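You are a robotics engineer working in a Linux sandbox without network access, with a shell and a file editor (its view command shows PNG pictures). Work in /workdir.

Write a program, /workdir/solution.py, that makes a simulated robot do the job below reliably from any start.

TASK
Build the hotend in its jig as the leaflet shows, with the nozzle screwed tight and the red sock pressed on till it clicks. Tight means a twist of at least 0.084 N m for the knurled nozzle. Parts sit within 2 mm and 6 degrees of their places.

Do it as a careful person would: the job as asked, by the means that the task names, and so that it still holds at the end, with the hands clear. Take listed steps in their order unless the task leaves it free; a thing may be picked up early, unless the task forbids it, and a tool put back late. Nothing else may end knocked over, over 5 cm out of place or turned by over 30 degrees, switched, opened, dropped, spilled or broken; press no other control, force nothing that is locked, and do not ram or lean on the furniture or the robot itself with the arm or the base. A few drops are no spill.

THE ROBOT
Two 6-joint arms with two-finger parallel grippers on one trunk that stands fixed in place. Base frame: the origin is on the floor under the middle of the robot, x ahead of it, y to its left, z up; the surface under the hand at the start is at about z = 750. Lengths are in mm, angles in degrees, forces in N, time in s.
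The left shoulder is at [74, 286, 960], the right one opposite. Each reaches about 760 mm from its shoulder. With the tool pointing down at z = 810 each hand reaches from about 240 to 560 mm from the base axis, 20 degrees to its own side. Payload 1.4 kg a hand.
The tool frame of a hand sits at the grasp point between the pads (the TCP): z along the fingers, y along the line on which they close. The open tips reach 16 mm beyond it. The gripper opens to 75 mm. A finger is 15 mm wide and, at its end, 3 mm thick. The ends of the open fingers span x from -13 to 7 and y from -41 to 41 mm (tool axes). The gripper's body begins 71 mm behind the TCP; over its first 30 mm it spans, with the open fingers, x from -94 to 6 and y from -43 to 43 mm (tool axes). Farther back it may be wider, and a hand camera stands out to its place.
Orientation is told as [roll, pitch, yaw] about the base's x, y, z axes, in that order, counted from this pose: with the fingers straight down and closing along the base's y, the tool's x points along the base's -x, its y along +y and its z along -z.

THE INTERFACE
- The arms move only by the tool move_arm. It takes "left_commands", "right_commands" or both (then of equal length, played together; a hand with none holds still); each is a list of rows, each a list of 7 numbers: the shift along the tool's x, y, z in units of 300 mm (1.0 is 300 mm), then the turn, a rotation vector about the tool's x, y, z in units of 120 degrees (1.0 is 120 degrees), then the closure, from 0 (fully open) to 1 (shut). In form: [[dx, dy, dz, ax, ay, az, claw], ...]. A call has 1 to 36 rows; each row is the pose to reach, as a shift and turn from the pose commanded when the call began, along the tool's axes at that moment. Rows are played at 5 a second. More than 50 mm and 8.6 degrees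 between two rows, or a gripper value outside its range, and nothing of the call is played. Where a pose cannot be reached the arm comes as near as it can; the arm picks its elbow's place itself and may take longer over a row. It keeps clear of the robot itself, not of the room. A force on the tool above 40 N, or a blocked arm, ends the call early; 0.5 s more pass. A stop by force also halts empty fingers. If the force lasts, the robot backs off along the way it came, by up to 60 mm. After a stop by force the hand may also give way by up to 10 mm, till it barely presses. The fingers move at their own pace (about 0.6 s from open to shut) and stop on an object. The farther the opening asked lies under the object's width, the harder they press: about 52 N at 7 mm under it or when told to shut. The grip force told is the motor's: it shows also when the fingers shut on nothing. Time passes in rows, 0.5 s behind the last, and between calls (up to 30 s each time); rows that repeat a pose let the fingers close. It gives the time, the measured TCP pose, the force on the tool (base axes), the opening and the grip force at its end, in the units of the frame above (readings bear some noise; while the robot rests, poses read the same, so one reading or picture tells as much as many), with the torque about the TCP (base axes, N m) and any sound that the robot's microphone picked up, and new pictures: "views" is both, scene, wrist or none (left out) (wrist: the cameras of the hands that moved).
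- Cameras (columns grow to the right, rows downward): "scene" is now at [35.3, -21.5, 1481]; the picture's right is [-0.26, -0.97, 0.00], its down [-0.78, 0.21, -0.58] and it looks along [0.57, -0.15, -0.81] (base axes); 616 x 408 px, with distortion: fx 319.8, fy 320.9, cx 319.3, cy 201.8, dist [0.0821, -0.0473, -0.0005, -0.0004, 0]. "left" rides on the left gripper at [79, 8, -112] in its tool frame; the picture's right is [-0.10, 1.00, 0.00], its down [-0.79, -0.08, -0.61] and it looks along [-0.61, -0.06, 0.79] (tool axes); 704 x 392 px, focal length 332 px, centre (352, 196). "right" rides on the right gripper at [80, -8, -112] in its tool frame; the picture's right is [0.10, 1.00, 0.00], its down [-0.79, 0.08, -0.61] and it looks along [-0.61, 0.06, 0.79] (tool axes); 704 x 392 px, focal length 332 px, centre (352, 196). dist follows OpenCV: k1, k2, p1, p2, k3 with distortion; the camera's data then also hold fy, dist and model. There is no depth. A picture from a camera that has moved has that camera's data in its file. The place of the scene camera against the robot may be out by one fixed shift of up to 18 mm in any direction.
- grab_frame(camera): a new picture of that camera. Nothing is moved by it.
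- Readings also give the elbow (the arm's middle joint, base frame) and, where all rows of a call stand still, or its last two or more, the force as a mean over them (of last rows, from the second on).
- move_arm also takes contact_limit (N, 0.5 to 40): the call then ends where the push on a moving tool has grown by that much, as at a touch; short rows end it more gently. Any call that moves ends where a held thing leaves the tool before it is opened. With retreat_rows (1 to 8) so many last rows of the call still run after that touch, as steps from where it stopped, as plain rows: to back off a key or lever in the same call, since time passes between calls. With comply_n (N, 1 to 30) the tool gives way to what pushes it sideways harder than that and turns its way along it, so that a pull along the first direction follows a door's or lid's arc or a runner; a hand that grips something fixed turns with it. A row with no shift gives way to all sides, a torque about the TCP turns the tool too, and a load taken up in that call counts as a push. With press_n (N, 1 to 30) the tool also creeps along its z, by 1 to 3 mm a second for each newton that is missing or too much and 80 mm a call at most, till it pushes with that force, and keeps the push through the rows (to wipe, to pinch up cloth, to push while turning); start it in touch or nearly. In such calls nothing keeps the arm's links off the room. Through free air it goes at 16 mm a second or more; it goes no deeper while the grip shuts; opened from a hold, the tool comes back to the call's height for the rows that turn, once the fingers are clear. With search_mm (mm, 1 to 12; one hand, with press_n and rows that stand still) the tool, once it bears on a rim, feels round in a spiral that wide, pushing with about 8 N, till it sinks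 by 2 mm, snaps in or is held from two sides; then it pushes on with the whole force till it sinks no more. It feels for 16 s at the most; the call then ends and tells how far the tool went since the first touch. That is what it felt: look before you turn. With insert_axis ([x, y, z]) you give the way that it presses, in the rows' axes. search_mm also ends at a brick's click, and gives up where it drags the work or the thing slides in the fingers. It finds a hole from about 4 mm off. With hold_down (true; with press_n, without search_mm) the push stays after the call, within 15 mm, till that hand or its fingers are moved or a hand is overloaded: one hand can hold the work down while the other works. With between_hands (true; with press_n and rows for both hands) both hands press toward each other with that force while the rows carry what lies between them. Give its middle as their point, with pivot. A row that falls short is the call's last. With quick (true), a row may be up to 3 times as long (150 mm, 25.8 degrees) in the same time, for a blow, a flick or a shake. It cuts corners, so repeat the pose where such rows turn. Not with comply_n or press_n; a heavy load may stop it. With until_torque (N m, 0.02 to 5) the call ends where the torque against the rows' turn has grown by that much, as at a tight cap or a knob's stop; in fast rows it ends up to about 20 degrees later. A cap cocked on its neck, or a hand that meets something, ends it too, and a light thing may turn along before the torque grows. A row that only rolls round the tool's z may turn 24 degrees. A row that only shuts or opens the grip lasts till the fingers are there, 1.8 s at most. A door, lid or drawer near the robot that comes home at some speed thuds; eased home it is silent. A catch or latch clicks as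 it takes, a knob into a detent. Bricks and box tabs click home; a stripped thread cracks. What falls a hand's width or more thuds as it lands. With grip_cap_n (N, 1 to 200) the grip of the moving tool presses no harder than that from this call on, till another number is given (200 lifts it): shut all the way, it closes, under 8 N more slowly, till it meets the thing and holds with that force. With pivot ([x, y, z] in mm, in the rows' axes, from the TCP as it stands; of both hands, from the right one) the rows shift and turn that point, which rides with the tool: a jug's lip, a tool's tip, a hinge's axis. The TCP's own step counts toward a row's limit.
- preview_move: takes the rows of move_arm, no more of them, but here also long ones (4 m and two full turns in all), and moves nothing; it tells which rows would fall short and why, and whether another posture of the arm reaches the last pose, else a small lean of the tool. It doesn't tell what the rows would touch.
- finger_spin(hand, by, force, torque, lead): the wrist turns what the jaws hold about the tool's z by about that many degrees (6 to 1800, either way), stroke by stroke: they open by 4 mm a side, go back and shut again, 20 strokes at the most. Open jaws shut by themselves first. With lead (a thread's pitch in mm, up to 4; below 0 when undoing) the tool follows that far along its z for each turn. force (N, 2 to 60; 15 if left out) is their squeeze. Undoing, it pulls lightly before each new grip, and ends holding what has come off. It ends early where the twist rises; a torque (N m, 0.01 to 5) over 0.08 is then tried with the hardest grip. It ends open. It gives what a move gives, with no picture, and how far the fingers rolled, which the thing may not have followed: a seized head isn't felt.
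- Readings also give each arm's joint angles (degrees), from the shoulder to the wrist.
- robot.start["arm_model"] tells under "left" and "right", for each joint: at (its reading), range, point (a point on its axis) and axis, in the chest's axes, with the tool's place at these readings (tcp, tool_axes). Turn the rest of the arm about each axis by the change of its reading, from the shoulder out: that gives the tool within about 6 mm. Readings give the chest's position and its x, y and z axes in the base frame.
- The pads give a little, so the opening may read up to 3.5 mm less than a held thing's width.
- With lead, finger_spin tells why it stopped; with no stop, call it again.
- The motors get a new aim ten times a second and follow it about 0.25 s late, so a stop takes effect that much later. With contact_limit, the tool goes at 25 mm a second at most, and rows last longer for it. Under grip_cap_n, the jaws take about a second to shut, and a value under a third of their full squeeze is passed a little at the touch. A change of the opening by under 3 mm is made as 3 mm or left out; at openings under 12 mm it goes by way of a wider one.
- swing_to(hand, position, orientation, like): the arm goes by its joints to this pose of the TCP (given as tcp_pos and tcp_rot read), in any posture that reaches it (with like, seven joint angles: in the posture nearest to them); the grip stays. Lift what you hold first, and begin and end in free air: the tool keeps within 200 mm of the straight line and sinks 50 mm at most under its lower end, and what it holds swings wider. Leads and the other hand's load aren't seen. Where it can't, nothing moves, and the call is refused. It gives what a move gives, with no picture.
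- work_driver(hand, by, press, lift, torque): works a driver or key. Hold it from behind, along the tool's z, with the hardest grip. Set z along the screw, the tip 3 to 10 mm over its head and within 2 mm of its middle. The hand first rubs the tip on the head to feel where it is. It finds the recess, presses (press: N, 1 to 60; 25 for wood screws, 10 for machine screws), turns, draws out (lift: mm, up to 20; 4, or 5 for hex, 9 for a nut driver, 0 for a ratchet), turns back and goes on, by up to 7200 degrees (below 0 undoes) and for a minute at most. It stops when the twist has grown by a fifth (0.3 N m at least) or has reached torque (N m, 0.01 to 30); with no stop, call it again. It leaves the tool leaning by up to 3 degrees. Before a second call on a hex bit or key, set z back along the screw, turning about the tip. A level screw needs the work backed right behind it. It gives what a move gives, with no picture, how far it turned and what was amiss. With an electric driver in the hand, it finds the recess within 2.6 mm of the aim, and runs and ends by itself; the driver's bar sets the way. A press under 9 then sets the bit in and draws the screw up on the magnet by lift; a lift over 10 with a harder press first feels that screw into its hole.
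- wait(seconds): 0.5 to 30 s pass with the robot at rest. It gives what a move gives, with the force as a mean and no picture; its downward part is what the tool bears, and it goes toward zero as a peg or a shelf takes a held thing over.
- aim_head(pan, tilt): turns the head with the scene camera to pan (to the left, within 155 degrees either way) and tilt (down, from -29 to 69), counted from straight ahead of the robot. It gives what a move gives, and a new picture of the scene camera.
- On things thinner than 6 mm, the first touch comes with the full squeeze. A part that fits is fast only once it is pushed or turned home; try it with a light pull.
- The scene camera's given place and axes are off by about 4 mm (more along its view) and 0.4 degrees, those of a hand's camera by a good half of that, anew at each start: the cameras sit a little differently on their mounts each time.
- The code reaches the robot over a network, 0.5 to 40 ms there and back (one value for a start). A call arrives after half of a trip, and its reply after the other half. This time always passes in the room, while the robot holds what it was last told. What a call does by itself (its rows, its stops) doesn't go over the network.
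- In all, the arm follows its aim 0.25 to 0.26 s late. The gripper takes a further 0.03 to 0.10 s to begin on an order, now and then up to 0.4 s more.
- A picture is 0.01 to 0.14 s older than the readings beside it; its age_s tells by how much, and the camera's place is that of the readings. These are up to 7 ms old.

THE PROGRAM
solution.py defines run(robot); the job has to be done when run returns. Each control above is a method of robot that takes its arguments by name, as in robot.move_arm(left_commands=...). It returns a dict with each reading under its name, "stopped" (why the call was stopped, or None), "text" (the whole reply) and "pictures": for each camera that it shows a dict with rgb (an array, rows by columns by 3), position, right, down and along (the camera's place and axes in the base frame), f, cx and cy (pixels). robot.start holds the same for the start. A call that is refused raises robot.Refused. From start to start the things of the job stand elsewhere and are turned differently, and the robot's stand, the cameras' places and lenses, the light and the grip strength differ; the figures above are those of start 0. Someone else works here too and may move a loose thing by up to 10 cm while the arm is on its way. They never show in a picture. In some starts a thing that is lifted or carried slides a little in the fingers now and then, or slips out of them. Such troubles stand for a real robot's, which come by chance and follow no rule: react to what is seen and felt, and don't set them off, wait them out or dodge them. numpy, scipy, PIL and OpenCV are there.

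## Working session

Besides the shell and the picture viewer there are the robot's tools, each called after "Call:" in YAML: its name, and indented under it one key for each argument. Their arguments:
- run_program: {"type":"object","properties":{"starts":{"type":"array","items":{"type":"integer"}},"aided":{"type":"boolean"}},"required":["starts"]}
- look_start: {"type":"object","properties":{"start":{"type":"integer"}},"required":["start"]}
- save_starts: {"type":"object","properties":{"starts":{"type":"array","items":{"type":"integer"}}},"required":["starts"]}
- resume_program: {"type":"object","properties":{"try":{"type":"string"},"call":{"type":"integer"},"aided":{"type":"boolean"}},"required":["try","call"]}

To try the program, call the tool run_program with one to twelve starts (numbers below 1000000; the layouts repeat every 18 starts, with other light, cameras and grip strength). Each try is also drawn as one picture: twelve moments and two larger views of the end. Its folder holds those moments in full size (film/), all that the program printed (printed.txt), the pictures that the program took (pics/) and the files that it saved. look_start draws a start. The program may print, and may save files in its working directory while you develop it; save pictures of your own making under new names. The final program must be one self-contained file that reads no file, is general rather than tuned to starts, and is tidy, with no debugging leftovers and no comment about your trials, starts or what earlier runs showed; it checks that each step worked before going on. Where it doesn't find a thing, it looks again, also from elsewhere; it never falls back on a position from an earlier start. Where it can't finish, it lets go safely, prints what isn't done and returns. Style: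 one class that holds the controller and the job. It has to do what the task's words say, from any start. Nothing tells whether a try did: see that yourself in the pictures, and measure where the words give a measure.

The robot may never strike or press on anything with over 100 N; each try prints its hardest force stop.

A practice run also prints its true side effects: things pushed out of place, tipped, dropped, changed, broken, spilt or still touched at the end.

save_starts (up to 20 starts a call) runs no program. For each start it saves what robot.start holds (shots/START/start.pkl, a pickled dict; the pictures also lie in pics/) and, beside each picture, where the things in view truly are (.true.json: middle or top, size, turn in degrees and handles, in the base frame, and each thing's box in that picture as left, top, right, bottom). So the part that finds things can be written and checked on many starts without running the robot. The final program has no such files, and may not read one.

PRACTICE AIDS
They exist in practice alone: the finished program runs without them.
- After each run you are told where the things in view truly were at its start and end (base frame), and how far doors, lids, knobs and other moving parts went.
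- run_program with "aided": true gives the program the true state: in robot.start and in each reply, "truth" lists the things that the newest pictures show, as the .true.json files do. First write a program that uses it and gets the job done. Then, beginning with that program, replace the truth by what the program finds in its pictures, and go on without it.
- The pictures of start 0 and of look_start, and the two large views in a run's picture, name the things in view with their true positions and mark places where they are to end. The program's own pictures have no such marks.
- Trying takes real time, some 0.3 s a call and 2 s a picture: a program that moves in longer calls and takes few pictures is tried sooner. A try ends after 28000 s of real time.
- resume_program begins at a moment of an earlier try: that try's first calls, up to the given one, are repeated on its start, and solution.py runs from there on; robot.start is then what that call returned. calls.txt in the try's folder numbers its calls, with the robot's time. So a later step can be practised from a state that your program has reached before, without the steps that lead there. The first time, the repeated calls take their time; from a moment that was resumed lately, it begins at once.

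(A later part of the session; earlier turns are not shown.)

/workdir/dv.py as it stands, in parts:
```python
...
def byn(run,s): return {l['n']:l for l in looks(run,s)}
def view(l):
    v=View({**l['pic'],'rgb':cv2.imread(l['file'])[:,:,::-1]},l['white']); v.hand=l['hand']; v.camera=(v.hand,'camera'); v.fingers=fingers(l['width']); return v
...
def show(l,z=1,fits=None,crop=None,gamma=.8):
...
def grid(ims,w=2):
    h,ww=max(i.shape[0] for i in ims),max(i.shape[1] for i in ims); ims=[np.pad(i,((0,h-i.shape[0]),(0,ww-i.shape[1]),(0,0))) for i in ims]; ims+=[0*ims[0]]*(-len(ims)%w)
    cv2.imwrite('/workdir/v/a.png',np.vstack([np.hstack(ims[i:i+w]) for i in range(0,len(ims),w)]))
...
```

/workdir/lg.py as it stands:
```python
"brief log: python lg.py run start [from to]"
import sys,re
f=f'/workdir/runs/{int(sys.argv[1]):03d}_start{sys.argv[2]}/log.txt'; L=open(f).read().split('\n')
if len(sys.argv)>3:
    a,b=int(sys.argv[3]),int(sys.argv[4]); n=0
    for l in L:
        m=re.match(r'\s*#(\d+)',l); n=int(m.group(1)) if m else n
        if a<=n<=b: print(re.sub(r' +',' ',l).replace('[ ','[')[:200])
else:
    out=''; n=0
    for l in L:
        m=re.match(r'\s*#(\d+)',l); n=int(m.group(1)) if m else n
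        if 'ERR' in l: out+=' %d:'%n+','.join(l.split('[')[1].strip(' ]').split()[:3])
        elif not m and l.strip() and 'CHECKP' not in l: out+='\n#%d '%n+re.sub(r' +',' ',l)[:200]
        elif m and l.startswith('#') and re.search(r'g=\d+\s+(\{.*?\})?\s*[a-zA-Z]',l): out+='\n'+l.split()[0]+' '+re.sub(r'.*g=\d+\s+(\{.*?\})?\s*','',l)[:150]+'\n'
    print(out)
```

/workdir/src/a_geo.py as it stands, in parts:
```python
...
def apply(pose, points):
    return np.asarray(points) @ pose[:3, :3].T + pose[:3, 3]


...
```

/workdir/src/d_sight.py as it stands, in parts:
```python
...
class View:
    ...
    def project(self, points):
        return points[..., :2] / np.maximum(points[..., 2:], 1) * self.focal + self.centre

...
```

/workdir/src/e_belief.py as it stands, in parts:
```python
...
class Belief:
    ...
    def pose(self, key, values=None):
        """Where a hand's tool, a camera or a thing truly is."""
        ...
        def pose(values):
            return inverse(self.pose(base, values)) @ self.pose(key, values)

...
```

View /workdir/v/a.png

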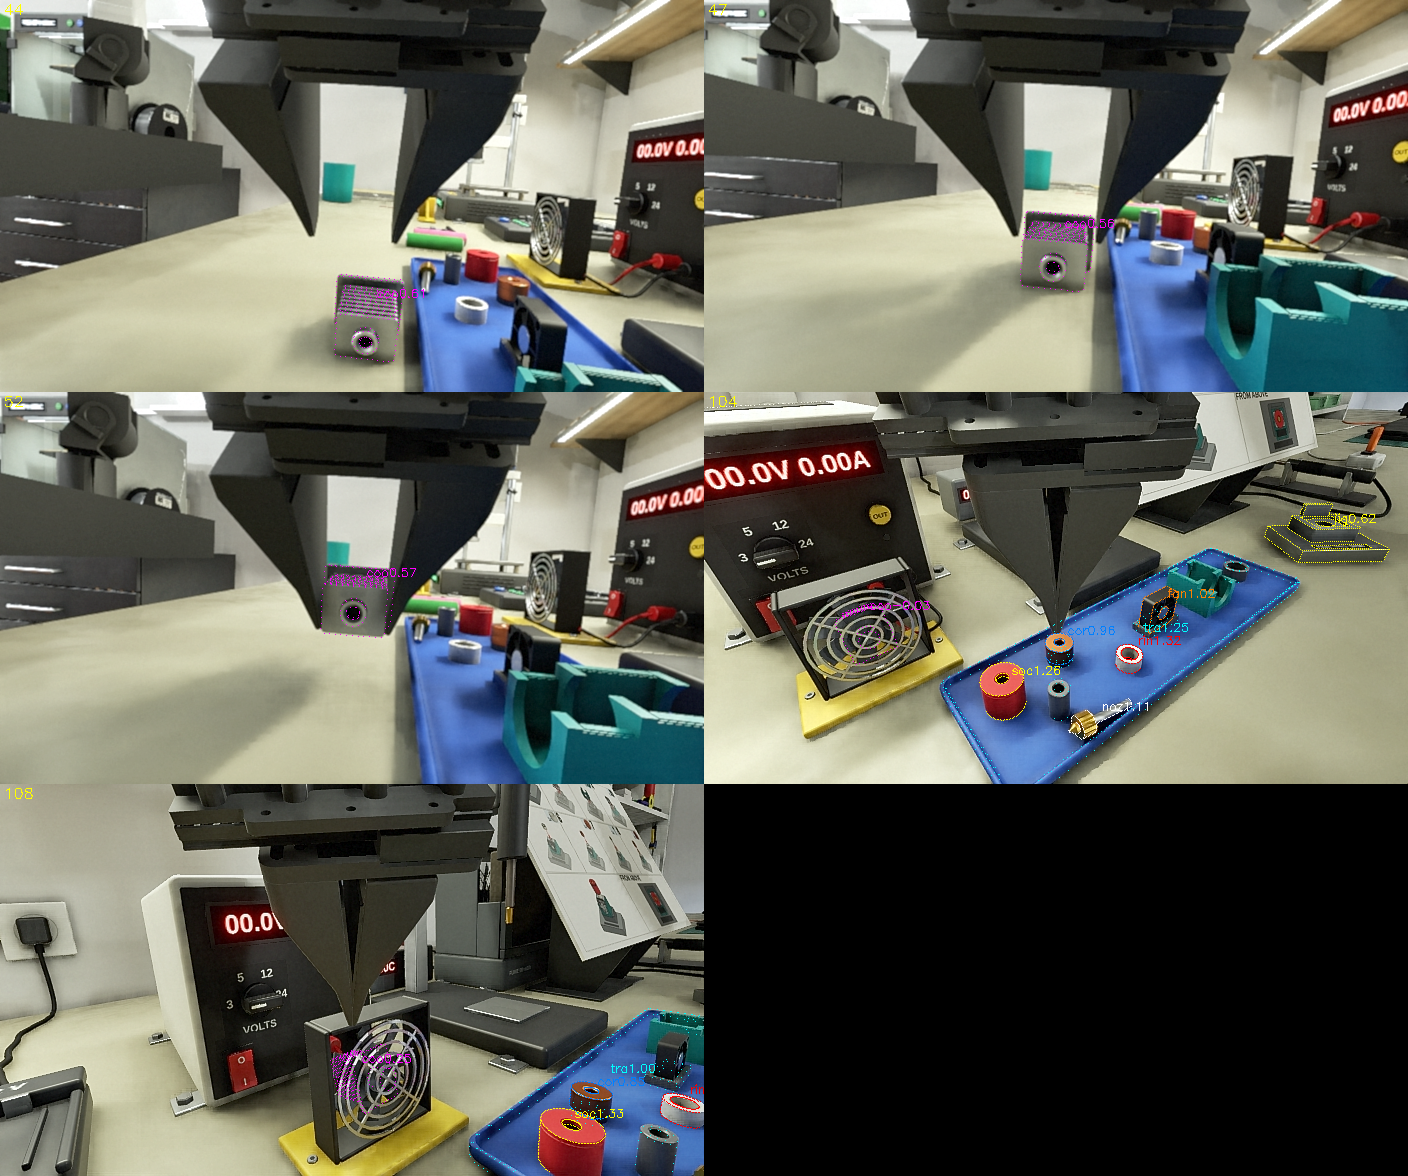

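```bash
cd /workdir && grep -H "left the tool" runs/0{2,3}*/log.txt | grep -v PRINT | sed 's/runs\///; s/\/log.txt//' | cut -c1-140; python3 lg.py 33 64 70 81 | cut -c1-150 | grep -v "jig\|tray"; python3 lg.py 33 71 409 474 | grep -v "jig\|tray\|shroud" | cut -c1-150; tail -5 runs/033_start71/log.txt | cut -c1-200
```

```text
031_start37:#51 t=116 move_ r [ 494.4 -188.6  834.3] ypr=[ 71. -11.  -1.] F=[ 1  0 -1] tz=-0.02 w=0.0 g=0  stopped in row 7 (right hand): th
031_start38:#54 t=111 move_ r [479.5 -72.5 879.9] ypr=[ -0. -25.   0.] F=[-4 -4 -1] tz=0.05 w=0.0 g=40  stopped in row 4 (right hand): the h
033_start64:#53 t=141 move_ r [444.1  36.5 869.5] ypr=[ 95. -47.   0.] F=[0 0 0] tz=-0.01 w=0.0 g=27  stopped in row 4 (right hand): the hel
033_start64:#80 t=209 move_ r [447.9  24.9 879.9] ypr=[ 83. -42.  -1.] F=[-1  1 -2] tz=-0.02 w=22.7 g=0  stopped in row 5 (right hand): the 
#70 t=192 swing r [445.4 23.2 882.2] ypr=[83. -42. -0.] F=[-8 -4 0] tz=-0.04 w=9.9 g=0 
#71 t=193 move_ r [453. 32.1 824. ] ypr=[84. -43. -1.] F=[0 0 1] tz=-0.03 w=33.9 g=0 
 #72 cooler 0.76 moved [-0. 0.1 0. -0. 0.4 -0.1] vs truth [4.3 9.7 0.1] yaw -7/-8 tilt 98/98
#73 t=196 move_ r [460.5 36.9 788.2] ypr=[84. -43. -1.] F=[-5 -2 2] tz=-0.06 w=33.9 g=0 
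 #74 cooler 0.63 moved [0.4 0.1 -0.3 -0.4 0.4 -0. ] vs truth [4.6 9.7 0. ] yaw -7/-8 tilt 97/98
#75 t=199 move_ r [462.2 37. 769.4] ypr=[83. -42. -0.] F=[-6 -2 2] tz=-0.02 w=33.9 g=0 
#76 t=200 move_ r [463.1 37.8 770.5] ypr=[83. -42. -0.] F=[-4 -2 2] tz=0.03 w=27.8 g=25 {'grip_cap_n': 25} 
#77 t=201 move_ r [463. 37.7 770.8] ypr=[83. -42. -0.] F=[-1 0 1] tz=0.04 w=27.8 g=25 
#78 t=203 move_ r [461.5 36.4 797.4] ypr=[83. -42. -0.] F=[0 0 -3] tz=0.0 w=27.8 g=25 
 #79 cooler 0.54 moved [-0.2 0.7 -6. -9.2 1.2 0.3] vs truth [3.4 9.8 -1.2] yaw -7/-7 tilt 88/98
STEP cooler held #79
PLAN cooler right [10.2 0. 2.3 3.8] w28+6 [83. -42. -0.] [-70. 46. -1.] STAGE [320. -40. 750.] 3s
#80 t=209 move_ r [447.9 24.9 879.9] ypr=[83. -42. -1.] F=[-1 1 -2] tz=-0.02 w=22.7 g=0 stopped in row 5 (right hand): the held thing left the tool; t
PRINT Setback: the arm was stopped: stopped in row 5 (right hand): the held thing left the tool; the commanded pose is now the measured one
#81 t=210 move_ r [447.4 24.6 879.3] ypr=[83. -42. -0.] F=[-1 0 0] tz=-0.03 w=0.0 g=0 
PRINT Setback: the cooler slipped out of the fingers
STEP cooler #81
 #409 sock 0.93 moved [0. -0. 0. -0. -0. -0.1] vs truth [8.6 8.2 -0.2] yaw -5/-90 tilt 2/0
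 #409 nozzle 0.81 moved [0.2 -0.2 1.5 5.9 -1.6 11.2] vs truth [4.9 6.3 7.6] yaw 3/-90 tilt 8/0
 #409 noseek nozzle 1s
PLAN nozzle left [5.2 0.9 1.3 0. ] w12.6+12 [33. -43. -1.] [-36. -35. -0.] 1s
#410 t=806 swing l [498.7 264.4 877.7] ypr=[33. -43. -0.] F=[6 0 0] tz=-0.06 w=0.0 g=38 
#411 t=807 move_ l [495.3 262.5 858.7] ypr=[33. -43. -0.] F=[0 0 2] tz=-0.02 w=25.1 g=0 
 #412 nozzle 0.87 moved [-1.5 -1. 0.1 -0.6 2. -4.3] vs truth [4.1 5.8 7.8] yaw -2/-90 tilt 6/0
#413 t=810 move_ l [502. 264.7 819.4] ypr=[28. -41. 1.] F=[0 0 2] tz=0.02 w=25.1 g=0 
#414 t=811 move_ l [506.4 263.5 822.8] ypr=[29. -41. 0.] F=[0 1 -2] tz=-0.02 w=25.1 g=0 
 #415 nozzle 0.90 moved [-0.4 0.2 -1.1 0.2 1.7 -2.6] vs truth [4.3 5.9 6.7] yaw -4/-90 tilt 5/0
#416 t=813 move_ l [505. 265.3 802.6] ypr=[25. -40. 2.] F=[-1 0 1] tz=0.02 w=25.1 g=0 
#417 t=814 move_ l [505.3 263. 802.8] ypr=[25. -40. 1.] F=[4 -1 -1] tz=0.02 w=25.1 g=0 
#418 t=815 move_ l [506.6 262.8 804.1] ypr=[25. -40. 1.] F=[1 0 -2] tz=-0.05 w=25.1 g=0 
#419 t=816 move_ l [507.3 264.4 804.9] ypr=[25. -40. 2.] F=[-2 1 -2] tz=0.01 w=25.1 g=0 
#420 t=818 move_ l [508.9 264.3 806.5] ypr=[25. -41. 2.] F=[0 0 -1] tz=-0.02 w=12.1 g=33 {'grip_cap_n': 40} 
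#421 t=818 move_ l [508.8 264.4 806.2] ypr=[25. -41. 2.] F=[1 0 0] tz=-0.02 w=12.1 g=33 
#422 t=820 move_ l [507.9 264.6 834.4] ypr=[25. -40. 2.] F=[0 1 -3] tz=0.0 w=12.1 g=33 
 #423 nozzle 0.84 moved [-1.4 0.3 -1.4 0.3 1.3 -0. ] vs truth [3.8 5.5 5.3] yaw 26/-90 tilt 4/2
STEP nozzle held #423
PLAN nozzle left [4.3 0. 1.3 0. ] w12.6+12 [-57. -35. 4.] [-35. -37. -1.] 1s
#424 t=823 move_ l [502. 263.9 879.7] ypr=[25. -40. 2.] F=[1 0 -2] tz=0.0 w=12.1 g=33 
#425 t=824 swing l [487.8 90.2 901.3] ypr=[-4. -38. 0.] F=[-8 4 -2] tz=0.04 w=12.1 g=33 
#426 t=826 swing l [510.7 -88.5 913.2] ypr=[-35. -37. -1.] F=[-10 9 -2] tz=0.04 w=12.1 g=32 
#427 t=826 move_ l [509.4 -92.5 909.3] ypr=[-36. -37. -1.] F=[0 0 0] tz=0.03 w=12.1 g=33 
 #428 core 0.82 moved [0.1 -0.1 -0.1 -0. -0.1 -0. ] vs truth [11.6 5.2 -0.1] yaw -176/167 tilt 0/0
 #428 nozzle 0.59 moved [-0.5 0.3 0. 0.8 1.4 0. ] vs truth [5.9 9.6 5.4] yaw -36/-152 tilt 1/3
#429 t=830 move_ l [508.4 -90.7 885.1] ypr=[-36. -38. -1.] F=[6 -5 0] tz=-0.04 w=12.1 g=33 
 #430 core 0.99 moved [0.5 -0.3 -0.1 -0.1 -0.1 -0. ] vs truth [12.1 4.9 -0.2] yaw -176/167 tilt 1/0
 #430 nozzle 0.79 moved [-0.5 1.5 -0.8 3.3 2.1 -0.1] vs truth [6.3 10.9 4.6] yaw -36/-152 tilt 4/2
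#431 t=833 move_ l [508.1 -90.3 884. ] ypr=[-34. -42. -3.] F=[6 -5 0] tz=-0.01 w=12.1 g=33 
#432 t=834 move_ l [508.9 -89.8 883.7] ypr=[-34. -43. -3.] F=[4 -5 1] tz=-0.09 w=12.1 g=33 
#433 t=835 move_ l [508.8 -90.4 882.6] ypr=[-34. -43. -3.] F=[2 -2 2] tz=0.04 w=12.1 g=33 
#434 t=836 move_ l [509.1 -90.2 883.3] ypr=[-35. -43. -3.] F=[-1 0 1] tz=0.01 w=12.1 g=33 
#435 t=837 move_ l [510. -91.7 882.8] ypr=[-34. -43. -3.] F=[1 0 3] tz=0.0 w=12.1 g=33 
 ERR nozzle [2.4 -1.6 33.3 -0.8 0.9 0.2]
#436 t=838 move_ l [509.7 -91.5 883.2] ypr=[-34. -43. -3.] F=[-3 3 0] tz=0.01 w=12.1 g=32 
#437 t=839 move_ l [509.2 -90.8 883.8] ypr=[-34. -43. -3.] F=[4 -4 -1] tz=0.03 w=12.1 g=33 
#438 t=840 move_ l [508.4 -90.1 884. ] ypr=[-34. -43. -3.] F=[3 -2 0] tz=0.01 w=12.1 g=33 
#439 t=841 move_ l [508.3 -90. 884.1] ypr=[-34. -43. -3.] F=[2 -2 -2] tz=-0.05 w=12.1 g=33 
#440 t=842 move_ l [509.9 -91.3 883.1] ypr=[-34. -44. -3.] F=[3 -2 2] tz=0.06 w=12.1 g=33 
 ERR nozzle [2.6 -1.1 33.6 -1.2 1. 0.1]
 #441 core 1.03 moved [0.3 -0.2 -0. 0.1 0.4 -0. ] vs truth [11.4 5.7 -1.2] yaw -176/167 tilt 0/7
 #441 nozzle 0.72 moved [-0.4 -0. -0.2 -0.5 -0.3 0.1] vs truth [4.8 11.1 1.7] yaw -36/-152 tilt 2/3
#442 t=845 move_ l [509. -90.4 881.9] ypr=[-34. -43. -3.] F=[-2 3 -1] tz=0.01 w=12.1 g=32 
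#443 t=846 move_ l [507.6 -89.8 883.3] ypr=[-35. -42. -3.] F=[-7 6 -1] tz=0.1 w=12.1 g=33 
#444 t=847 move_ l [507.6 -89.8 883.1] ypr=[-35. -41. -3.] F=[-6 5 0] tz=-0.02 w=12.1 g=33 
#445 t=848 move_ l [510.3 -92.1 882.2] ypr=[-34. -43. -3.] F=[0 0 4] tz=-0.04 w=12.1 g=33 
 ERR nozzle [2.1 -1.7 32.6 -0.7 1. 0.2]
#446 t=849 move_ l [510.4 -92.3 882.8] ypr=[-34. -43. -3.] F=[-2 0 0] tz=0.04 w=12.1 g=33 
#447 t=850 move_ l [509.3 -90.4 883.7] ypr=[-34. -42. -3.] F=[-1 0 -3] tz=0.06 w=12.1 g=33 
#448 t=851 move_ l [509.1 -88.8 885.3] ypr=[-35. -42. -2.] F=[4 -5 -1] tz=0.0 w=12.1 g=33 
#449 t=852 move_ l [508.3 -88.2 882.9] ypr=[-34. -42. -3.] F=[0 -1 2] tz=-0.01 w=12.1 g=33 
#450 t=853 move_ l [510.9 -89.9 882.2] ypr=[-34. -43. -3.] F=[-2 0 3] tz=0.0 w=12.1 g=32 
 ERR nozzle [2.4 0.5 32.6 -0.6 1.1 0.3]
 #451 core 0.90 moved [0.2 -0. -0. 0. 0.2 0. ] vs truth [11.7 5.7 -1.2] yaw -176/167 tilt 0/8
 #451 nozzle 0.73 moved [-0.9 0.4 -0.1 0.2 0.7 0. ] vs truth [5.1 11.3 1.3] yaw -36/-152 tilt 1/3
#452 t=856 move_ l [510.1 -89.6 882.1] ypr=[-34. -42. -3.] F=[1 -2 1] tz=0.02 w=12.1 g=32 
#453 t=857 move_ l [507.9 -91. 883.2] ypr=[-35. -42. -2.] F=[-4 5 0] tz=0.01 w=12.1 g=32 
#454 t=858 move_ l [508.9 -92.1 881.3] ypr=[-35. -42. -2.] F=[0 0 2] tz=0.01 w=12.1 g=33 
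 ERR nozzle [-0.5 -0.6 31.6 -0. 0.1 -0.2]
#455 t=861 move_ l [507.4 -91.8 869.5] ypr=[-35. -42. -3.] F=[-3 0 0] tz=0.03 w=12.1 g=33 
 ERR nozzle [-1.9 -1. 20.1 0.3 0.3 -0.3]
#456 t=862 move_ l [510.9 -90.5 865.9] ypr=[-34. -42. -3.] F=[3 -3 3] tz=-0.09 w=12.1 g=32 
 ERR nozzle [1.6 0.5 16.3 -0. 0.6 0.4]
#457 t=863 move_ l [509.1 -91.2 860.3] ypr=[-35. -42. -3.] F=[-1 3 2] tz=0.04 w=12.1 g=33 
 ERR nozzle [-0.6 0.2 10.6 0.4 0.1 -0.2]
 #458 core 1.01 moved [-0.4 -0.1 -0.1 -0.1 -0.3 0.1] vs truth [14.1 3.8 -1.4] yaw -176/166 tilt 0/4
 #458 nozzle 0.54 moved [0.4 -0.3 0.2 -0.4 -0.5 0. ] vs truth [5.8 10.2 3. ] yaw -36/-152 tilt 1/4
#459 t=867 move_ l [510.5 -92. 860.5] ypr=[-35. -42. -2.] F=[2 -1 3] tz=-0.01 w=12.1 g=33 
 ERR nozzle [2.5 -1.4 11.4 -0.7 0.7 0. ]
#460 t=868 move_ l [510.8 -92.2 861.3] ypr=[-35. -43. -2.] F=[0 1 0] tz=0.0 w=12.1 g=33 
#461 t=868 move_ l [509.1 -91. 863.5] ypr=[-35. -42. -2.] F=[4 -3 -3] tz=0.0 w=12.1 g=33 
#462 t=869 move_ l [509.3 -91. 864.1] ypr=[-35. -42. -2.] F=[0 0 -3] tz=-0.01 w=12.1 g=32 
#463 t=870 move_ l [508.6 -90.6 865.7] ypr=[-35. -42. -2.] F=[0 0 -1] tz=0.04 w=12.1 g=32 
#464 t=872 move_ l [509.4 -91.9 861.7] ypr=[-35. -42. -3.] F=[1 0 2] tz=-0.01 w=12.1 g=32 
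 ERR nozzle [0.6 -0.9 12.2 -0.4 0.8 0. ]
#465 t=874 move_ l [510. -91.6 860.2] ypr=[-35. -42. -2.] F=[0 0 4] tz=0.1 w=12.1 g=33 
 ERR nozzle [1.7 -0.6 10.9 -0.6 0.6 0. ]
 #466 core 0.96 moved [0. 0.1 -0. -0. -0.1 -0. ] vs truth [14.1 4.1 -1.4] yaw -176/166 tilt 0/3
 #466 nozzle 0.46 moved [0.9 -0.3 0.2 -0.5 -1. 0. ] vs truth [7. 10.3 2.9] yaw -36/-152 tilt 2/4
#467 t=877 move_ l [510.1 -92.4 860.9] ypr=[-35. -43. -2.] F=[0 0 0] tz=-0.02 w=12.1 g=33 
#468 t=878 move_ l [510.1 -92.6 861. ] ypr=[-35. -43. -2.] F=[0 -1 0] tz=0.0 w=22.3 g=0 
#469 t=879 move_ l [510.2 -92.9 884.4] ypr=[-35. -42. -2.] F=[0 1 -3] tz=-0.01 w=22.3 g=0 
STEP screw check nozzle #469
 #470 core 1.01 moved [0. -0.1 -0. 0.1 0. 0. ] vs truth [13.1 4. -0.4] yaw -176/166 tilt 0/0
 #470 nozzle -0.63 moved [0. 0. 0. 0. 0. 0.] vs truth [-1.9 51. 73.4] yaw -176/-79 tilt 0/82
#471 t=882 swing l [243.9 422.7 959.1] ypr=[33. -1. 1.] F=[3 0 1] tz=0.09 w=22.3 g=0 
#472 t=884 swing r [480.9 -66.2 917.2] ypr=[-30. -35. 0.] F=[-7 -6 -3] tz=0.06 w=0.0 g=37 
#473 t=885 move_ r [481.9 -63.6 913.7] ypr=[-30. -35. 0.] F=[-4 -4 -1] tz=0.03 w=0.0 g=37 
 #474 core 1.30 moved [-0.1 0.2 -0. -0. -0. -0. ] vs truth [13.1 4.2 -0.5] yaw -176/166 tilt 0/0
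 #474 nozzle -0.87 moved [0. 0. 0. 0. 0. 0.] vs truth [-2. 51.2 73.4] yaw -176/-79 tilt 0/82
SEATED nozzle None est [-0. 0.2 6. ] true [-12.2 54.7 756. ] 743.0 tilt 82 yaw 98.0
PRINT Setback: the nozzle does not sit in its place

   #474 shroud 0.86 moved [-0.1  0.1  0.  -0.   0.   0.3] vs truth [11.7  5.4 -0.3] yaw -176/-177 tilt 0/0
   #474 core 1.30 moved [-0.1  0.2 -0.  -0.  -0.  -0. ] vs truth [13.1  4.2 -0.5] yaw -176/166 tilt 0/0
   #474 nozzle -0.87 moved [0. 0. 0. 0. 0. 0.] vs truth [-2.  51.2 73.4] yaw -176/-79 tilt 0/82
SEATED nozzle None est [-0.   0.2  6. ] true [-12.2  54.7 756. ] 743.0 tilt 82 yaw 98.0
PRINT Setback: the nozzle does not sit in its place
```

```bash
cd /workdir && export OPENBLAS_NUM_THREADS=1; python3 lg.py 33 71 | cut -c1-200 | sed -n '1,/#151 PLAN/p'; grep "nozzle" runs/033_start71/log.txt | grep "vs truth" | cut -c1-130 | sed 's/  */ /g' | awk 'NR<4 || NR%3==0' | head -24; python3 - <<'E'
from dv import *
L=byn(33,71)
N=[n for n in sorted(L) if 403<=n<=431]; print(N)
ims=[]
for n in N:
    l=L[n]; v=view(l); P=[f for f in l['fits'] if f[0]=='nozzle'][-1][2]; c=v.project(apply(P,Z*25)); c=np.array([704,392])-c
    ims.append(show(l,4,crop=(c[0]-45,max(c[1]-60,0),c[0]+45,c[1]+60)))
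grid(ims,4)
E
```

```text
#0 STEP cooler #0
#30 STEP cooler #30
#35 STEP cooler #35
#43 PRINT Setback: no grasp of the cooler is in reach
#46 STEP cooler #46
#53 PRINT Setback: no grasp of the cooler is in reach
#56 STEP cooler #56
#63 PRINT Setback: no grasp of the cooler is in reach
#66 STEP cooler #66
#73 PRINT Setback: no grasp of the cooler is in reach
#76 STEP cooler #76
#83 PRINT Setback: no grasp of the cooler is in reach
#86 STEP cooler #86
#93 PRINT Setback: no grasp of the cooler is in reach
#96 STEP cooler #96
#103 PLAN cooler right [37.8 27.7 1.8 4. ] w22+6 [ 71. -58. 0.] [-60. 40. 0.] STAGE [320. -40. 750.] 3s
#118 STEP cooler held #118
#118 PLAN cooler right [10.1 0. 1.8 4.1] w22+6 [ 71. -58. 1.] [-60. 40. -0.] STAGE [320. -40. 750.] 3s
#128 STEP cooler #128
#137 PLAN cooler right [4.1 0.2 0.8 0. ] w28+12 [ 30. -16. -0.] [ 93. -15. 0.] 0s
#151 STEP cooler held #151
#151 PLAN cooler right [3.8 0. 0.8 0. ] w28+12 [ 31. -15. -0.] [ 93. -15. 0.] 0s 160:-0.5,-1.1,8.3 161:-0.7,-0.4,3.8 162:-1.3,-0.4,0.8
 #25 SEEK nozzle 0.22 beat -1.00 1s vs truth [5.6 5.1 4.7] yaw -2/-90 tilt 8/0
 #233 nozzle 0.85 moved [ 3.3 -0.1 -4.4 0.4 1.7 0.2] vs truth [10.6 6.8 0.6] yaw -2/-90 tilt 6/0
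 #237 nozzle 0.78 moved [-5.4 0.2 3.1 4.3 2.9 -6.4] vs truth [6.1 5.6 3.9] yaw -9/-90 tilt 5/0
 #348 nozzle 0.91 moved [-0.7 3.5 1.4 -4.8 1.1 0.7] vs truth [4.7 9.8 6.8] yaw -7/-90 tilt 4/0
 #366 nozzle 0.78 moved [ 0.7 -8.4 -1.8 -0.8 -0.1 -0.4] vs truth [5.3 1.4 5.3] yaw -6/-90 tilt 5/0
 #412 nozzle 0.87 moved [-1.5 -1. 0.1 -0.6 2. -4.3] vs truth [4.1 5.8 7.8] yaw -2/-90 tilt 6/0
 #428 nozzle 0.59 moved [-0.5 0.3 0. 0.8 1.4 0. ] vs truth [5.9 9.6 5.4] yaw -36/-152 tilt 1/3
 #451 nozzle 0.73 moved [-0.9 0.4 -0.1 0.2 0.7 0. ] vs truth [ 5.1 11.3 1.3] yaw -36/-152 tilt 1/3
 #470 nozzle -0.63 moved [0. 0. 0. 0. 0. 0.] vs truth [-1.9 51. 73.4] yaw -176/-79 tilt 0/82
[406, 409, 412, 415, 423, 428, 430]
```

View /workdir/v/a.png

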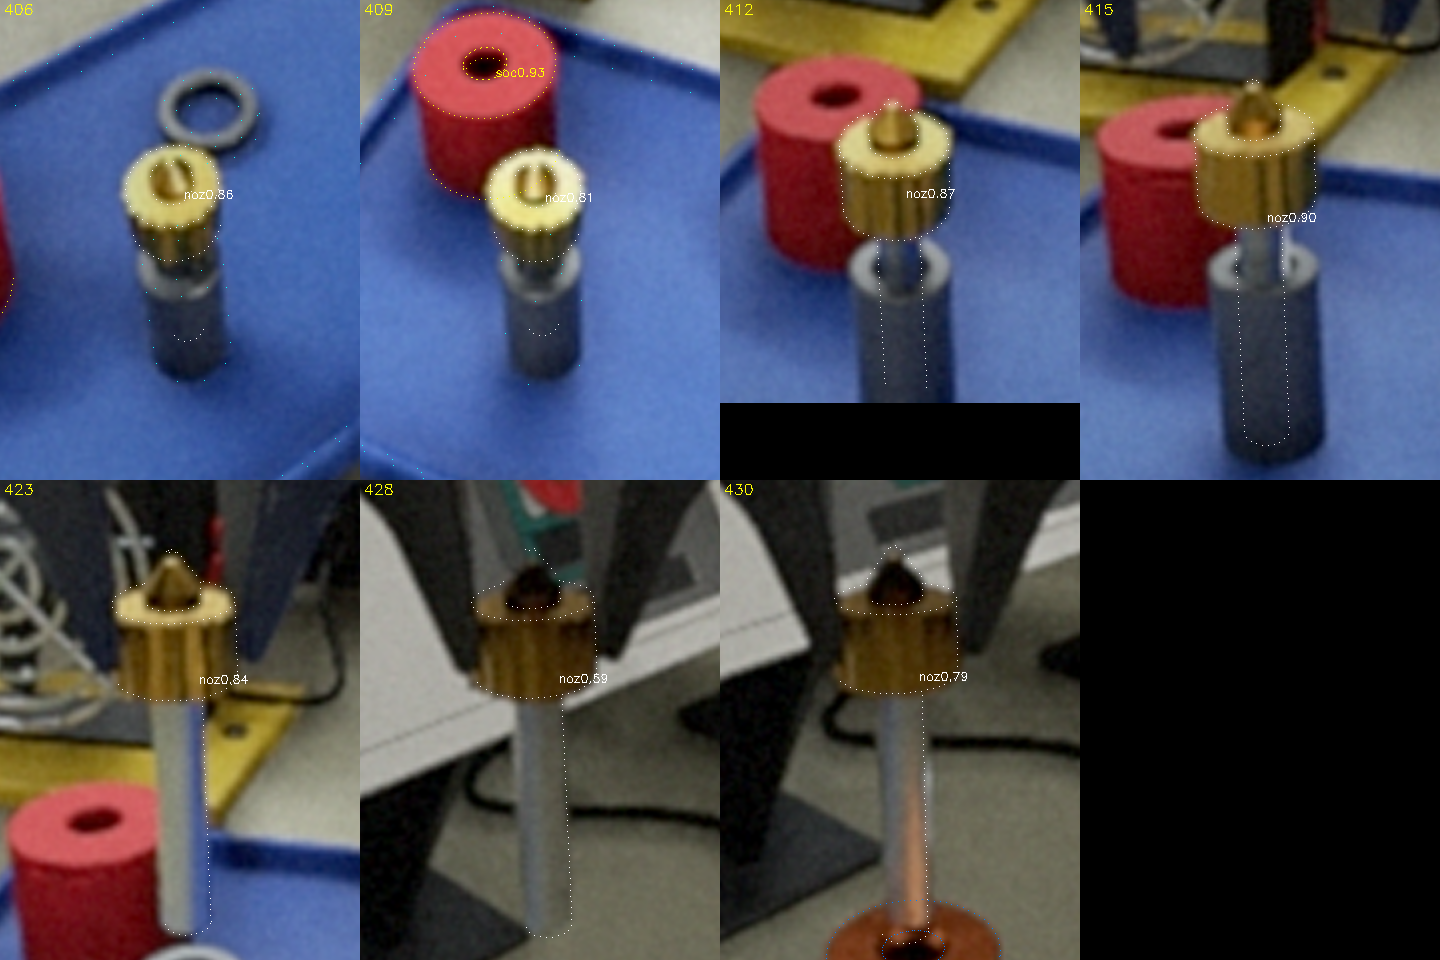

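```bash
cd /workdir && export OPENBLAS_NUM_THREADS=1; python3 - <<'E'
from dv import *
L=byn(33,71)
for n in (25,406,415,423,428,430,441):
    l=L[n]; t=l['truth']['nozzle']; b=l['belief']; c=b.pose((l['hand'],'camera'))
    print(n,l['hand'],{k:t[k] for k in t if k not in('name','box')}, l['pic']['f'])
    for nm,sc,P in l['fits']:
        if nm in('nozzle','core','sock'): print('    ',nm,round(sc,2),apply(P,Z*SHAPES[nm].corners[:,2].max()/2), np.linalg.norm(apply(P,Z*SHAPES[nm].corners[:,2].max()/2)).round(1), l['truth'][nm]['centre'], l['truth'][nm].get('box'))
print(L[430]['belief'].values['left','camera'][:3,3], L[3]['belief'].values['left','camera'][:3,3])
E
grep "nozzle" runs/033_start71/log.txt | grep "vs truth" | cut -c1-130 | sed 's/  */ /g' | head -16; grep -h "nozzle" runs/033_start{56,59,60,61,62,65,68,69,70}/log.txt | grep -B1 -A1 "nozzle held" | grep "vs truth" | sed 's/  */ /g'| cut -c1-130
```

```text
25 left {'centre': [511.0, 263.0, 776.0], 'size': [13.0, 13.0, 44.0], 'yaw': -90.0, 'tilt': 0, 'foot_top_z': [754.0, 798.0]} 332.5
     sock 0.45 [ 45.12 -47.77 225.21] 234.6 [545.0, 291.0, 765.0] None
     core 0.35 [-19.69 -36.64 249.54] 253.0 [561.0, 224.0, 762.0] None
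     nozzle 0.22 [ 13.52 -51.69 189.95] 197.3 [511.0, 263.0, 776.0] None
406 left {'centre': [511.0, 263.0, 776.0], 'size': [13.0, 13.0, 44.0], 'yaw': -90.0, 'tilt': 0, 'foot_top_z': [754.0, 798.0]} 332.5
     sock 1.04 [ 57.03 -86.22 218.65] 241.9 [545.0, 291.0, 765.0] None
     nozzle 0.86 [ 13.81 -77.94 196.12] 211.5 [511.0, 263.0, 776.0] None
415 left {'centre': [511.0, 263.0, 776.0], 'size': [13.0, 13.0, 44.0], 'yaw': -90.0, 'tilt': 0, 'foot_top_z': [754.0, 798.0]} 332.5
     nozzle 0.9 [  0.03 -44.76 148.54] 155.1 [511.0, 263.0, 776.0] None
423 left {'centre': [510.0, 263.0, 804.0], 'size': [13.0, 13.0, 44.0], 'yaw': -90.0, 'tilt': 2, 'foot_top_z': [782.0, 826.0]} 332.5
     nozzle 0.84 [ -0.09 -28.58 144.01] 146.8 [510.0, 263.0, 804.0] None
428 left {'centre': [508.0, -105.0, 879.0], 'size': [13.0, 13.0, 44.0], 'yaw': -152.0, 'tilt': 3, 'foot_top_z': [857.0, 902.0]} 332.5
     core 0.82 [ -2.33 -87.04 159.28] 181.5 [502.0, -100.0, 824.0] None
     nozzle 0.59 [ -0.09 -28.56 144.07] 146.9 [508.0, -105.0, 879.0] None
430 left {'centre': [506.0, -104.0, 854.0], 'size': [13.0, 13.0, 44.0], 'yaw': -152.0, 'tilt': 2, 'foot_top_z': [832.0, 877.0]} 332.5
     core 0.99 [ -1.67 -62.4  155.47] 167.5 [502.0, -100.0, 824.0] None
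     nozzle 0.79 [  0.27 -29.35 144.38] 147.3 [506.0, -104.0, 854.0] None
441 left {'centre': [510.0, -106.0, 854.0], 'size': [13.0, 13.0, 44.0], 'yaw': -152.0, 'tilt': 3, 'foot_top_z': [832.0, 876.0]} 332.5
     core 1.03 [ -1.34 -61.04 148.96] 161.0 [503.0, -101.0, 825.0] None
     nozzle 0.72 [  0.04 -29.6  143.93] 146.9 [510.0, -106.0, 854.0] None
[  76.38    7.18 -107.66] [  79.39    7.91 -112.49]
 #25 SEEK nozzle 0.22 beat -1.00 1s vs truth [5.6 5.1 4.7] yaw -2/-90 tilt 8/0
 #233 nozzle 0.85 moved [ 3.3 -0.1 -4.4 0.4 1.7 0.2] vs truth [10.6 6.8 0.6] yaw -2/-90 tilt 6/0
 #237 nozzle 0.78 moved [-5.4 0.2 3.1 4.3 2.9 -6.4] vs truth [6.1 5.6 3.9] yaw -9/-90 tilt 5/0
 #278 nozzle 0.74 moved [ 0.1 1.5 1.4 -2.8 -1.8 -2.5] vs truth [5.8 8.1 5.4] yaw -12/-90 tilt 6/0
 #282 nozzle 0.88 moved [ 0.4 -3.1 -0.1 2.6 -0.1 3.3] vs truth [6.3 3.9 5.3] yaw -9/-90 tilt 7/0
 #348 nozzle 0.91 moved [-0.7 3.5 1.4 -4.8 1.1 0.7] vs truth [4.7 9.8 6.8] yaw -7/-90 tilt 4/0
 #352 nozzle 0.91 moved [ 0.6 -4.7 -0.9 3.4 0.1 -2.1] vs truth [5.3 4.1 6. ] yaw -10/-90 tilt 5/0
 #362 nozzle 0.85 moved [-0.7 4.1 0.9 -4. -0.2 4.2] vs truth [4.6 9.3 6.9] yaw -5/-90 tilt 5/0
 #366 nozzle 0.78 moved [ 0.7 -8.4 -1.8 -0.8 -0.1 -0.4] vs truth [5.3 1.4 5.3] yaw -6/-90 tilt 5/0
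 #406 nozzle 0.86 moved [ 0.4 7.9 1. -0.8 -1.2 -2.1] vs truth [5.2 9.2 6.2] yaw -8/-90 tilt 6/0
 #409 nozzle 0.81 moved [ 0.2 -0.2 1.5 5.9 -1.6 11.2] vs truth [4.9 6.3 7.6] yaw 3/-90 tilt 8/0
 #412 nozzle 0.87 moved [-1.5 -1. 0.1 -0.6 2. -4.3] vs truth [4.1 5.8 7.8] yaw -2/-90 tilt 6/0
 #415 nozzle 0.90 moved [-0.4 0.2 -1.1 0.2 1.7 -2.6] vs truth [4.3 5.9 6.7] yaw -4/-90 tilt 5/0
 #423 nozzle 0.84 moved [-1.4 0.3 -1.4 0.3 1.3 -0. ] vs truth [3.8 5.5 5.3] yaw 26/-90 tilt 4/2
 #428 nozzle 0.59 moved [-0.5 0.3 0. 0.8 1.4 0. ] vs truth [5.9 9.6 5.4] yaw -36/-152 tilt 1/3
 #430 nozzle 0.79 moved [-0.5 1.5 -0.8 3.3 2.1 -0.1] vs truth [ 6.3 10.9 4.6] yaw -36/-152 tilt 4/2
 #340 nozzle 0.50 moved [ 0.1 0.1 -1. 0.3 1.9 0.3] vs truth [13.8 -1.4 1.3] yaw -171/-168 tilt 95/94
 #371 nozzle 0.65 moved [-0.5 1.4 -1.2 1.1 1.1 0.6] vs truth [11.4 1.5 0.4] yaw 122/-38 tilt 80/82
 #307 nozzle 0.48 moved [-0.7 0.2 1.2 -0.8 1. -0.8] vs truth [ 0.6 -0.4 0.9] yaw -50/-154 tilt 90/88
 #341 nozzle 0.99 moved [-0.1 0.2 -0. -0.2 -0.1 -0.3] vs truth [-3. 0.2 0.1] yaw -56/-166 tilt 81/82
 #287 nozzle 1.01 moved [ 0. 0.1 -0.2 0.1 0.1 -0.1] vs truth [ 0.6 -10.5 1.2] yaw -66/16 tilt 84/82
 #320 nozzle 0.96 moved [-0.6 1. -1. -1.9 -1.1 0.3] vs truth [-3.3 -5.3 -0.3] yaw -40/19 tilt 82/82
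 #301 nozzle 0.78 moved [ 0.4 0.6 -0.6 0.2 -0. 0.6] vs truth [-4.4 -1.1 2.2] yaw -121/-136 tilt 82/82
 #333 nozzle 1.07 moved [-0.3 0.4 -0.9 0.9 1.1 0.1] vs truth [-7.2 -0.7 1. ] yaw 139/-97 tilt 80/82
 #316 nozzle 0.55 moved [ 0.4 -0. 1. 0.2 1.7 -0.2] vs truth [7.2 0.4 1.4] yaw -149/59 tilt 93/92
 #345 nozzle 1.23 moved [-0.3 0.2 -1.9 -2.6 -1.5 0.2] vs truth [ 5.7 -4.3 -0.1] yaw -44/121 tilt 81/83
 #315 nozzle 0.78 moved [-0.3 0.2 0.2 0.7 1.4 -0.5] vs truth [18.2 -4.9 0.5] yaw 144/-2 tilt 95/94
 #346 nozzle 0.90 moved [ 0.1 -0.8 -2.1 -2.7 -1.7 0.3] vs truth [14.5 -4. 0.1] yaw -64/96 tilt 81/82
 #294 nozzle 0.38 moved [-0.1 -0. -0.1 -0. -0.3 -0.2] vs truth [-4.6 2.6 0.9] yaw -177/2 tilt 104/104
 #330 nozzle 1.05 moved [-0.5 0.2 -0.7 -1. 0.7 0.8] vs truth [-5.3 -3.5 1.1] yaw -91/63 tilt 81/82
 #286 nozzle 0.99 moved [-0.7 0.8 -0.1 0.3 0.2 -0.1] vs truth [-9.8 2.8 1.8] yaw 80/21 tilt 83/83
 #294 nozzle 0.74 moved [-0.5 0.1 1.5 -0.7 2. -0.6] vs truth [-2.4 -2.5 1.6] yaw -38/-160 tilt 84/83
 #330 nozzle 0.89 moved [-0.6 1.1 0.1 0. -0. -0.2] vs truth [-6.3 -3.2 2. ] yaw -54/-173 tilt 82/82
```

```bash
cd /workdir && export OPENBLAS_NUM_THREADS=1; grep "cooler" runs/033_start71/log.txt | grep "vs truth" | cut -c1-130 | sed 's/  */ /g' | head -22;  python3 - <<'E'
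from dv import *
L=byn(33,71)
N=[n for n in sorted(L) if 30<=n<=118]; print(N); print(L[43]['truth']['cooler'],L[43]['truth']['tray'],L[17]['truth'].get('cooler'))
grid([show(L[n]) for n in (N[2],N[3],N[-3],N[-2])])
E
```

```text
 #30 SEEK cooler -0.08 beat -1.00 10s vs truth [10.9 5.7 0.7] yaw 68/71 tilt 97/98
 #35 SEEK cooler 0.18 beat -1.00 11s vs truth [13.1 6.4 -0.1] yaw 68/71 tilt 98/98
 #39 cooler 0.68 moved [-0.2 0.1 0.1 -0. 0.2 -0. ] vs truth [11.8 5.5 -0.1] yaw 70/71 tilt 98/98
 #43 cooler 0.63 moved [-0.1 0.3 0.1 0.1 0.1 0.2] vs truth [11.7 6.1 0. ] yaw 72/71 tilt 98/98
 #49 cooler 0.67 moved [-0.3 -0.1 0. -0. 0.1 -0.1] vs truth [11.4 5.9 0.1] yaw 72/71 tilt 98/98
 #53 cooler 0.65 moved [-0. 0.1 0. 0. -0. 0.1] vs truth [11.4 6.1 0.1] yaw 72/71 tilt 98/98
 #59 cooler 0.64 moved [-0.1 -0.1 0.1 -0. 0.1 -0. ] vs truth [11.1 5.9 0.2] yaw 72/71 tilt 98/98
 #63 cooler 0.66 moved [-0. -0. -0. 0. -0.1 0. ] vs truth [11.2 6. 0.2] yaw 72/71 tilt 98/98
 #69 cooler 0.71 moved [-0.1 -0.1 0. 0. -0. 0. ] vs truth [11. 5.8 0.2] yaw 72/71 tilt 98/98
 #73 cooler 0.67 moved [-0. -0. 0. 0. -0. 0.] vs truth [11.1 5.8 0.2] yaw 72/71 tilt 98/98
 #79 cooler 0.67 moved [-0.1 -0. -0. -0. 0.1 -0. ] vs truth [10.9 5.7 0.2] yaw 72/71 tilt 98/98
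 #83 cooler 0.72 moved [-0. -0. -0. 0. 0. 0.] vs truth [10.9 5.7 0.2] yaw 72/71 tilt 98/98
 #89 cooler 0.67 moved [-0.1 -0.1 0. -0. 0. 0. ] vs truth [10.7 5.6 0.3] yaw 73/71 tilt 98/98
 #93 cooler 0.68 moved [-0. 0. 0. 0.1 0. 0. ] vs truth [10.8 5.6 0.3] yaw 73/71 tilt 98/98
 #99 cooler 0.64 moved [-0.1 -0.1 0. -0.1 -0. -0.1] vs truth [10.6 5.5 0.3] yaw 72/71 tilt 98/98
 #103 cooler 0.70 moved [-0. -0. -0. 0. -0. 0.] vs truth [10.6 5.5 0.3] yaw 72/71 tilt 98/98
 #107 cooler 0.79 moved [ 0. 0.1 -0. -0. -0. 0. ] vs truth [10.7 5.6 0.3] yaw 72/71 tilt 98/98
 #110 cooler 0.66 moved [ 0. 0.1 -0. -0. 0. 0. ] vs truth [10.8 5.7 0.3] yaw 72/71 tilt 98/98
 #118 cooler 0.85 moved [-0.1 -0. -0.6 0.2 0.2 0.1] vs truth [11.5 5.8 1.6] yaw -104/77 tilt 97/97
 #123 cooler 1.12 moved [0. 0.2 0.1 0.1 0. 0. ] vs truth [ 9.8 4.3 -0. ] yaw -60/120 tilt 0/1
 #133 cooler 0.74 moved [ 0.5 0.3 0.2 0.3 -0.8 0.4] vs truth [10.2 4.2 -0. ] yaw 120/120 tilt 1/0
 #137 cooler 1.09 moved [-0.2 -0.2 0.1 -0. 0.3 -0. ] vs truth [9.9 3.8 0.1] yaw 120/120 tilt 1/0
[30, 35, 39, 43, 49, 53, 59, 63, 69, 73, 79, 83, 89, 93, 99, 103, 107, 110, 118]
{'name': 'finned cooler', 'centre': [579.0, -53.0, 767.0], 'size': [36.0, 30.0, 48.0], 'yaw': 71.0, 'tilt': 98, 'foot_top_z': [745.0, 788.0]} {'name': 'hotend tray', 'centre': [529.0, 155.0, 763.0], 'size': [320.0, 96.0, 26.0], 'yaw': -90.0, 'tilt': 0, 'foot_top_z': [750.0, 776.0]} {'name': 'finned cooler', 'centre': [579.0, -53.0, 767.0], 'size': [36.0, 30.0, 48.0], 'yaw': 71.0, 'tilt': 98, 'foot_top_z': [745.0, 788.0]}
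```

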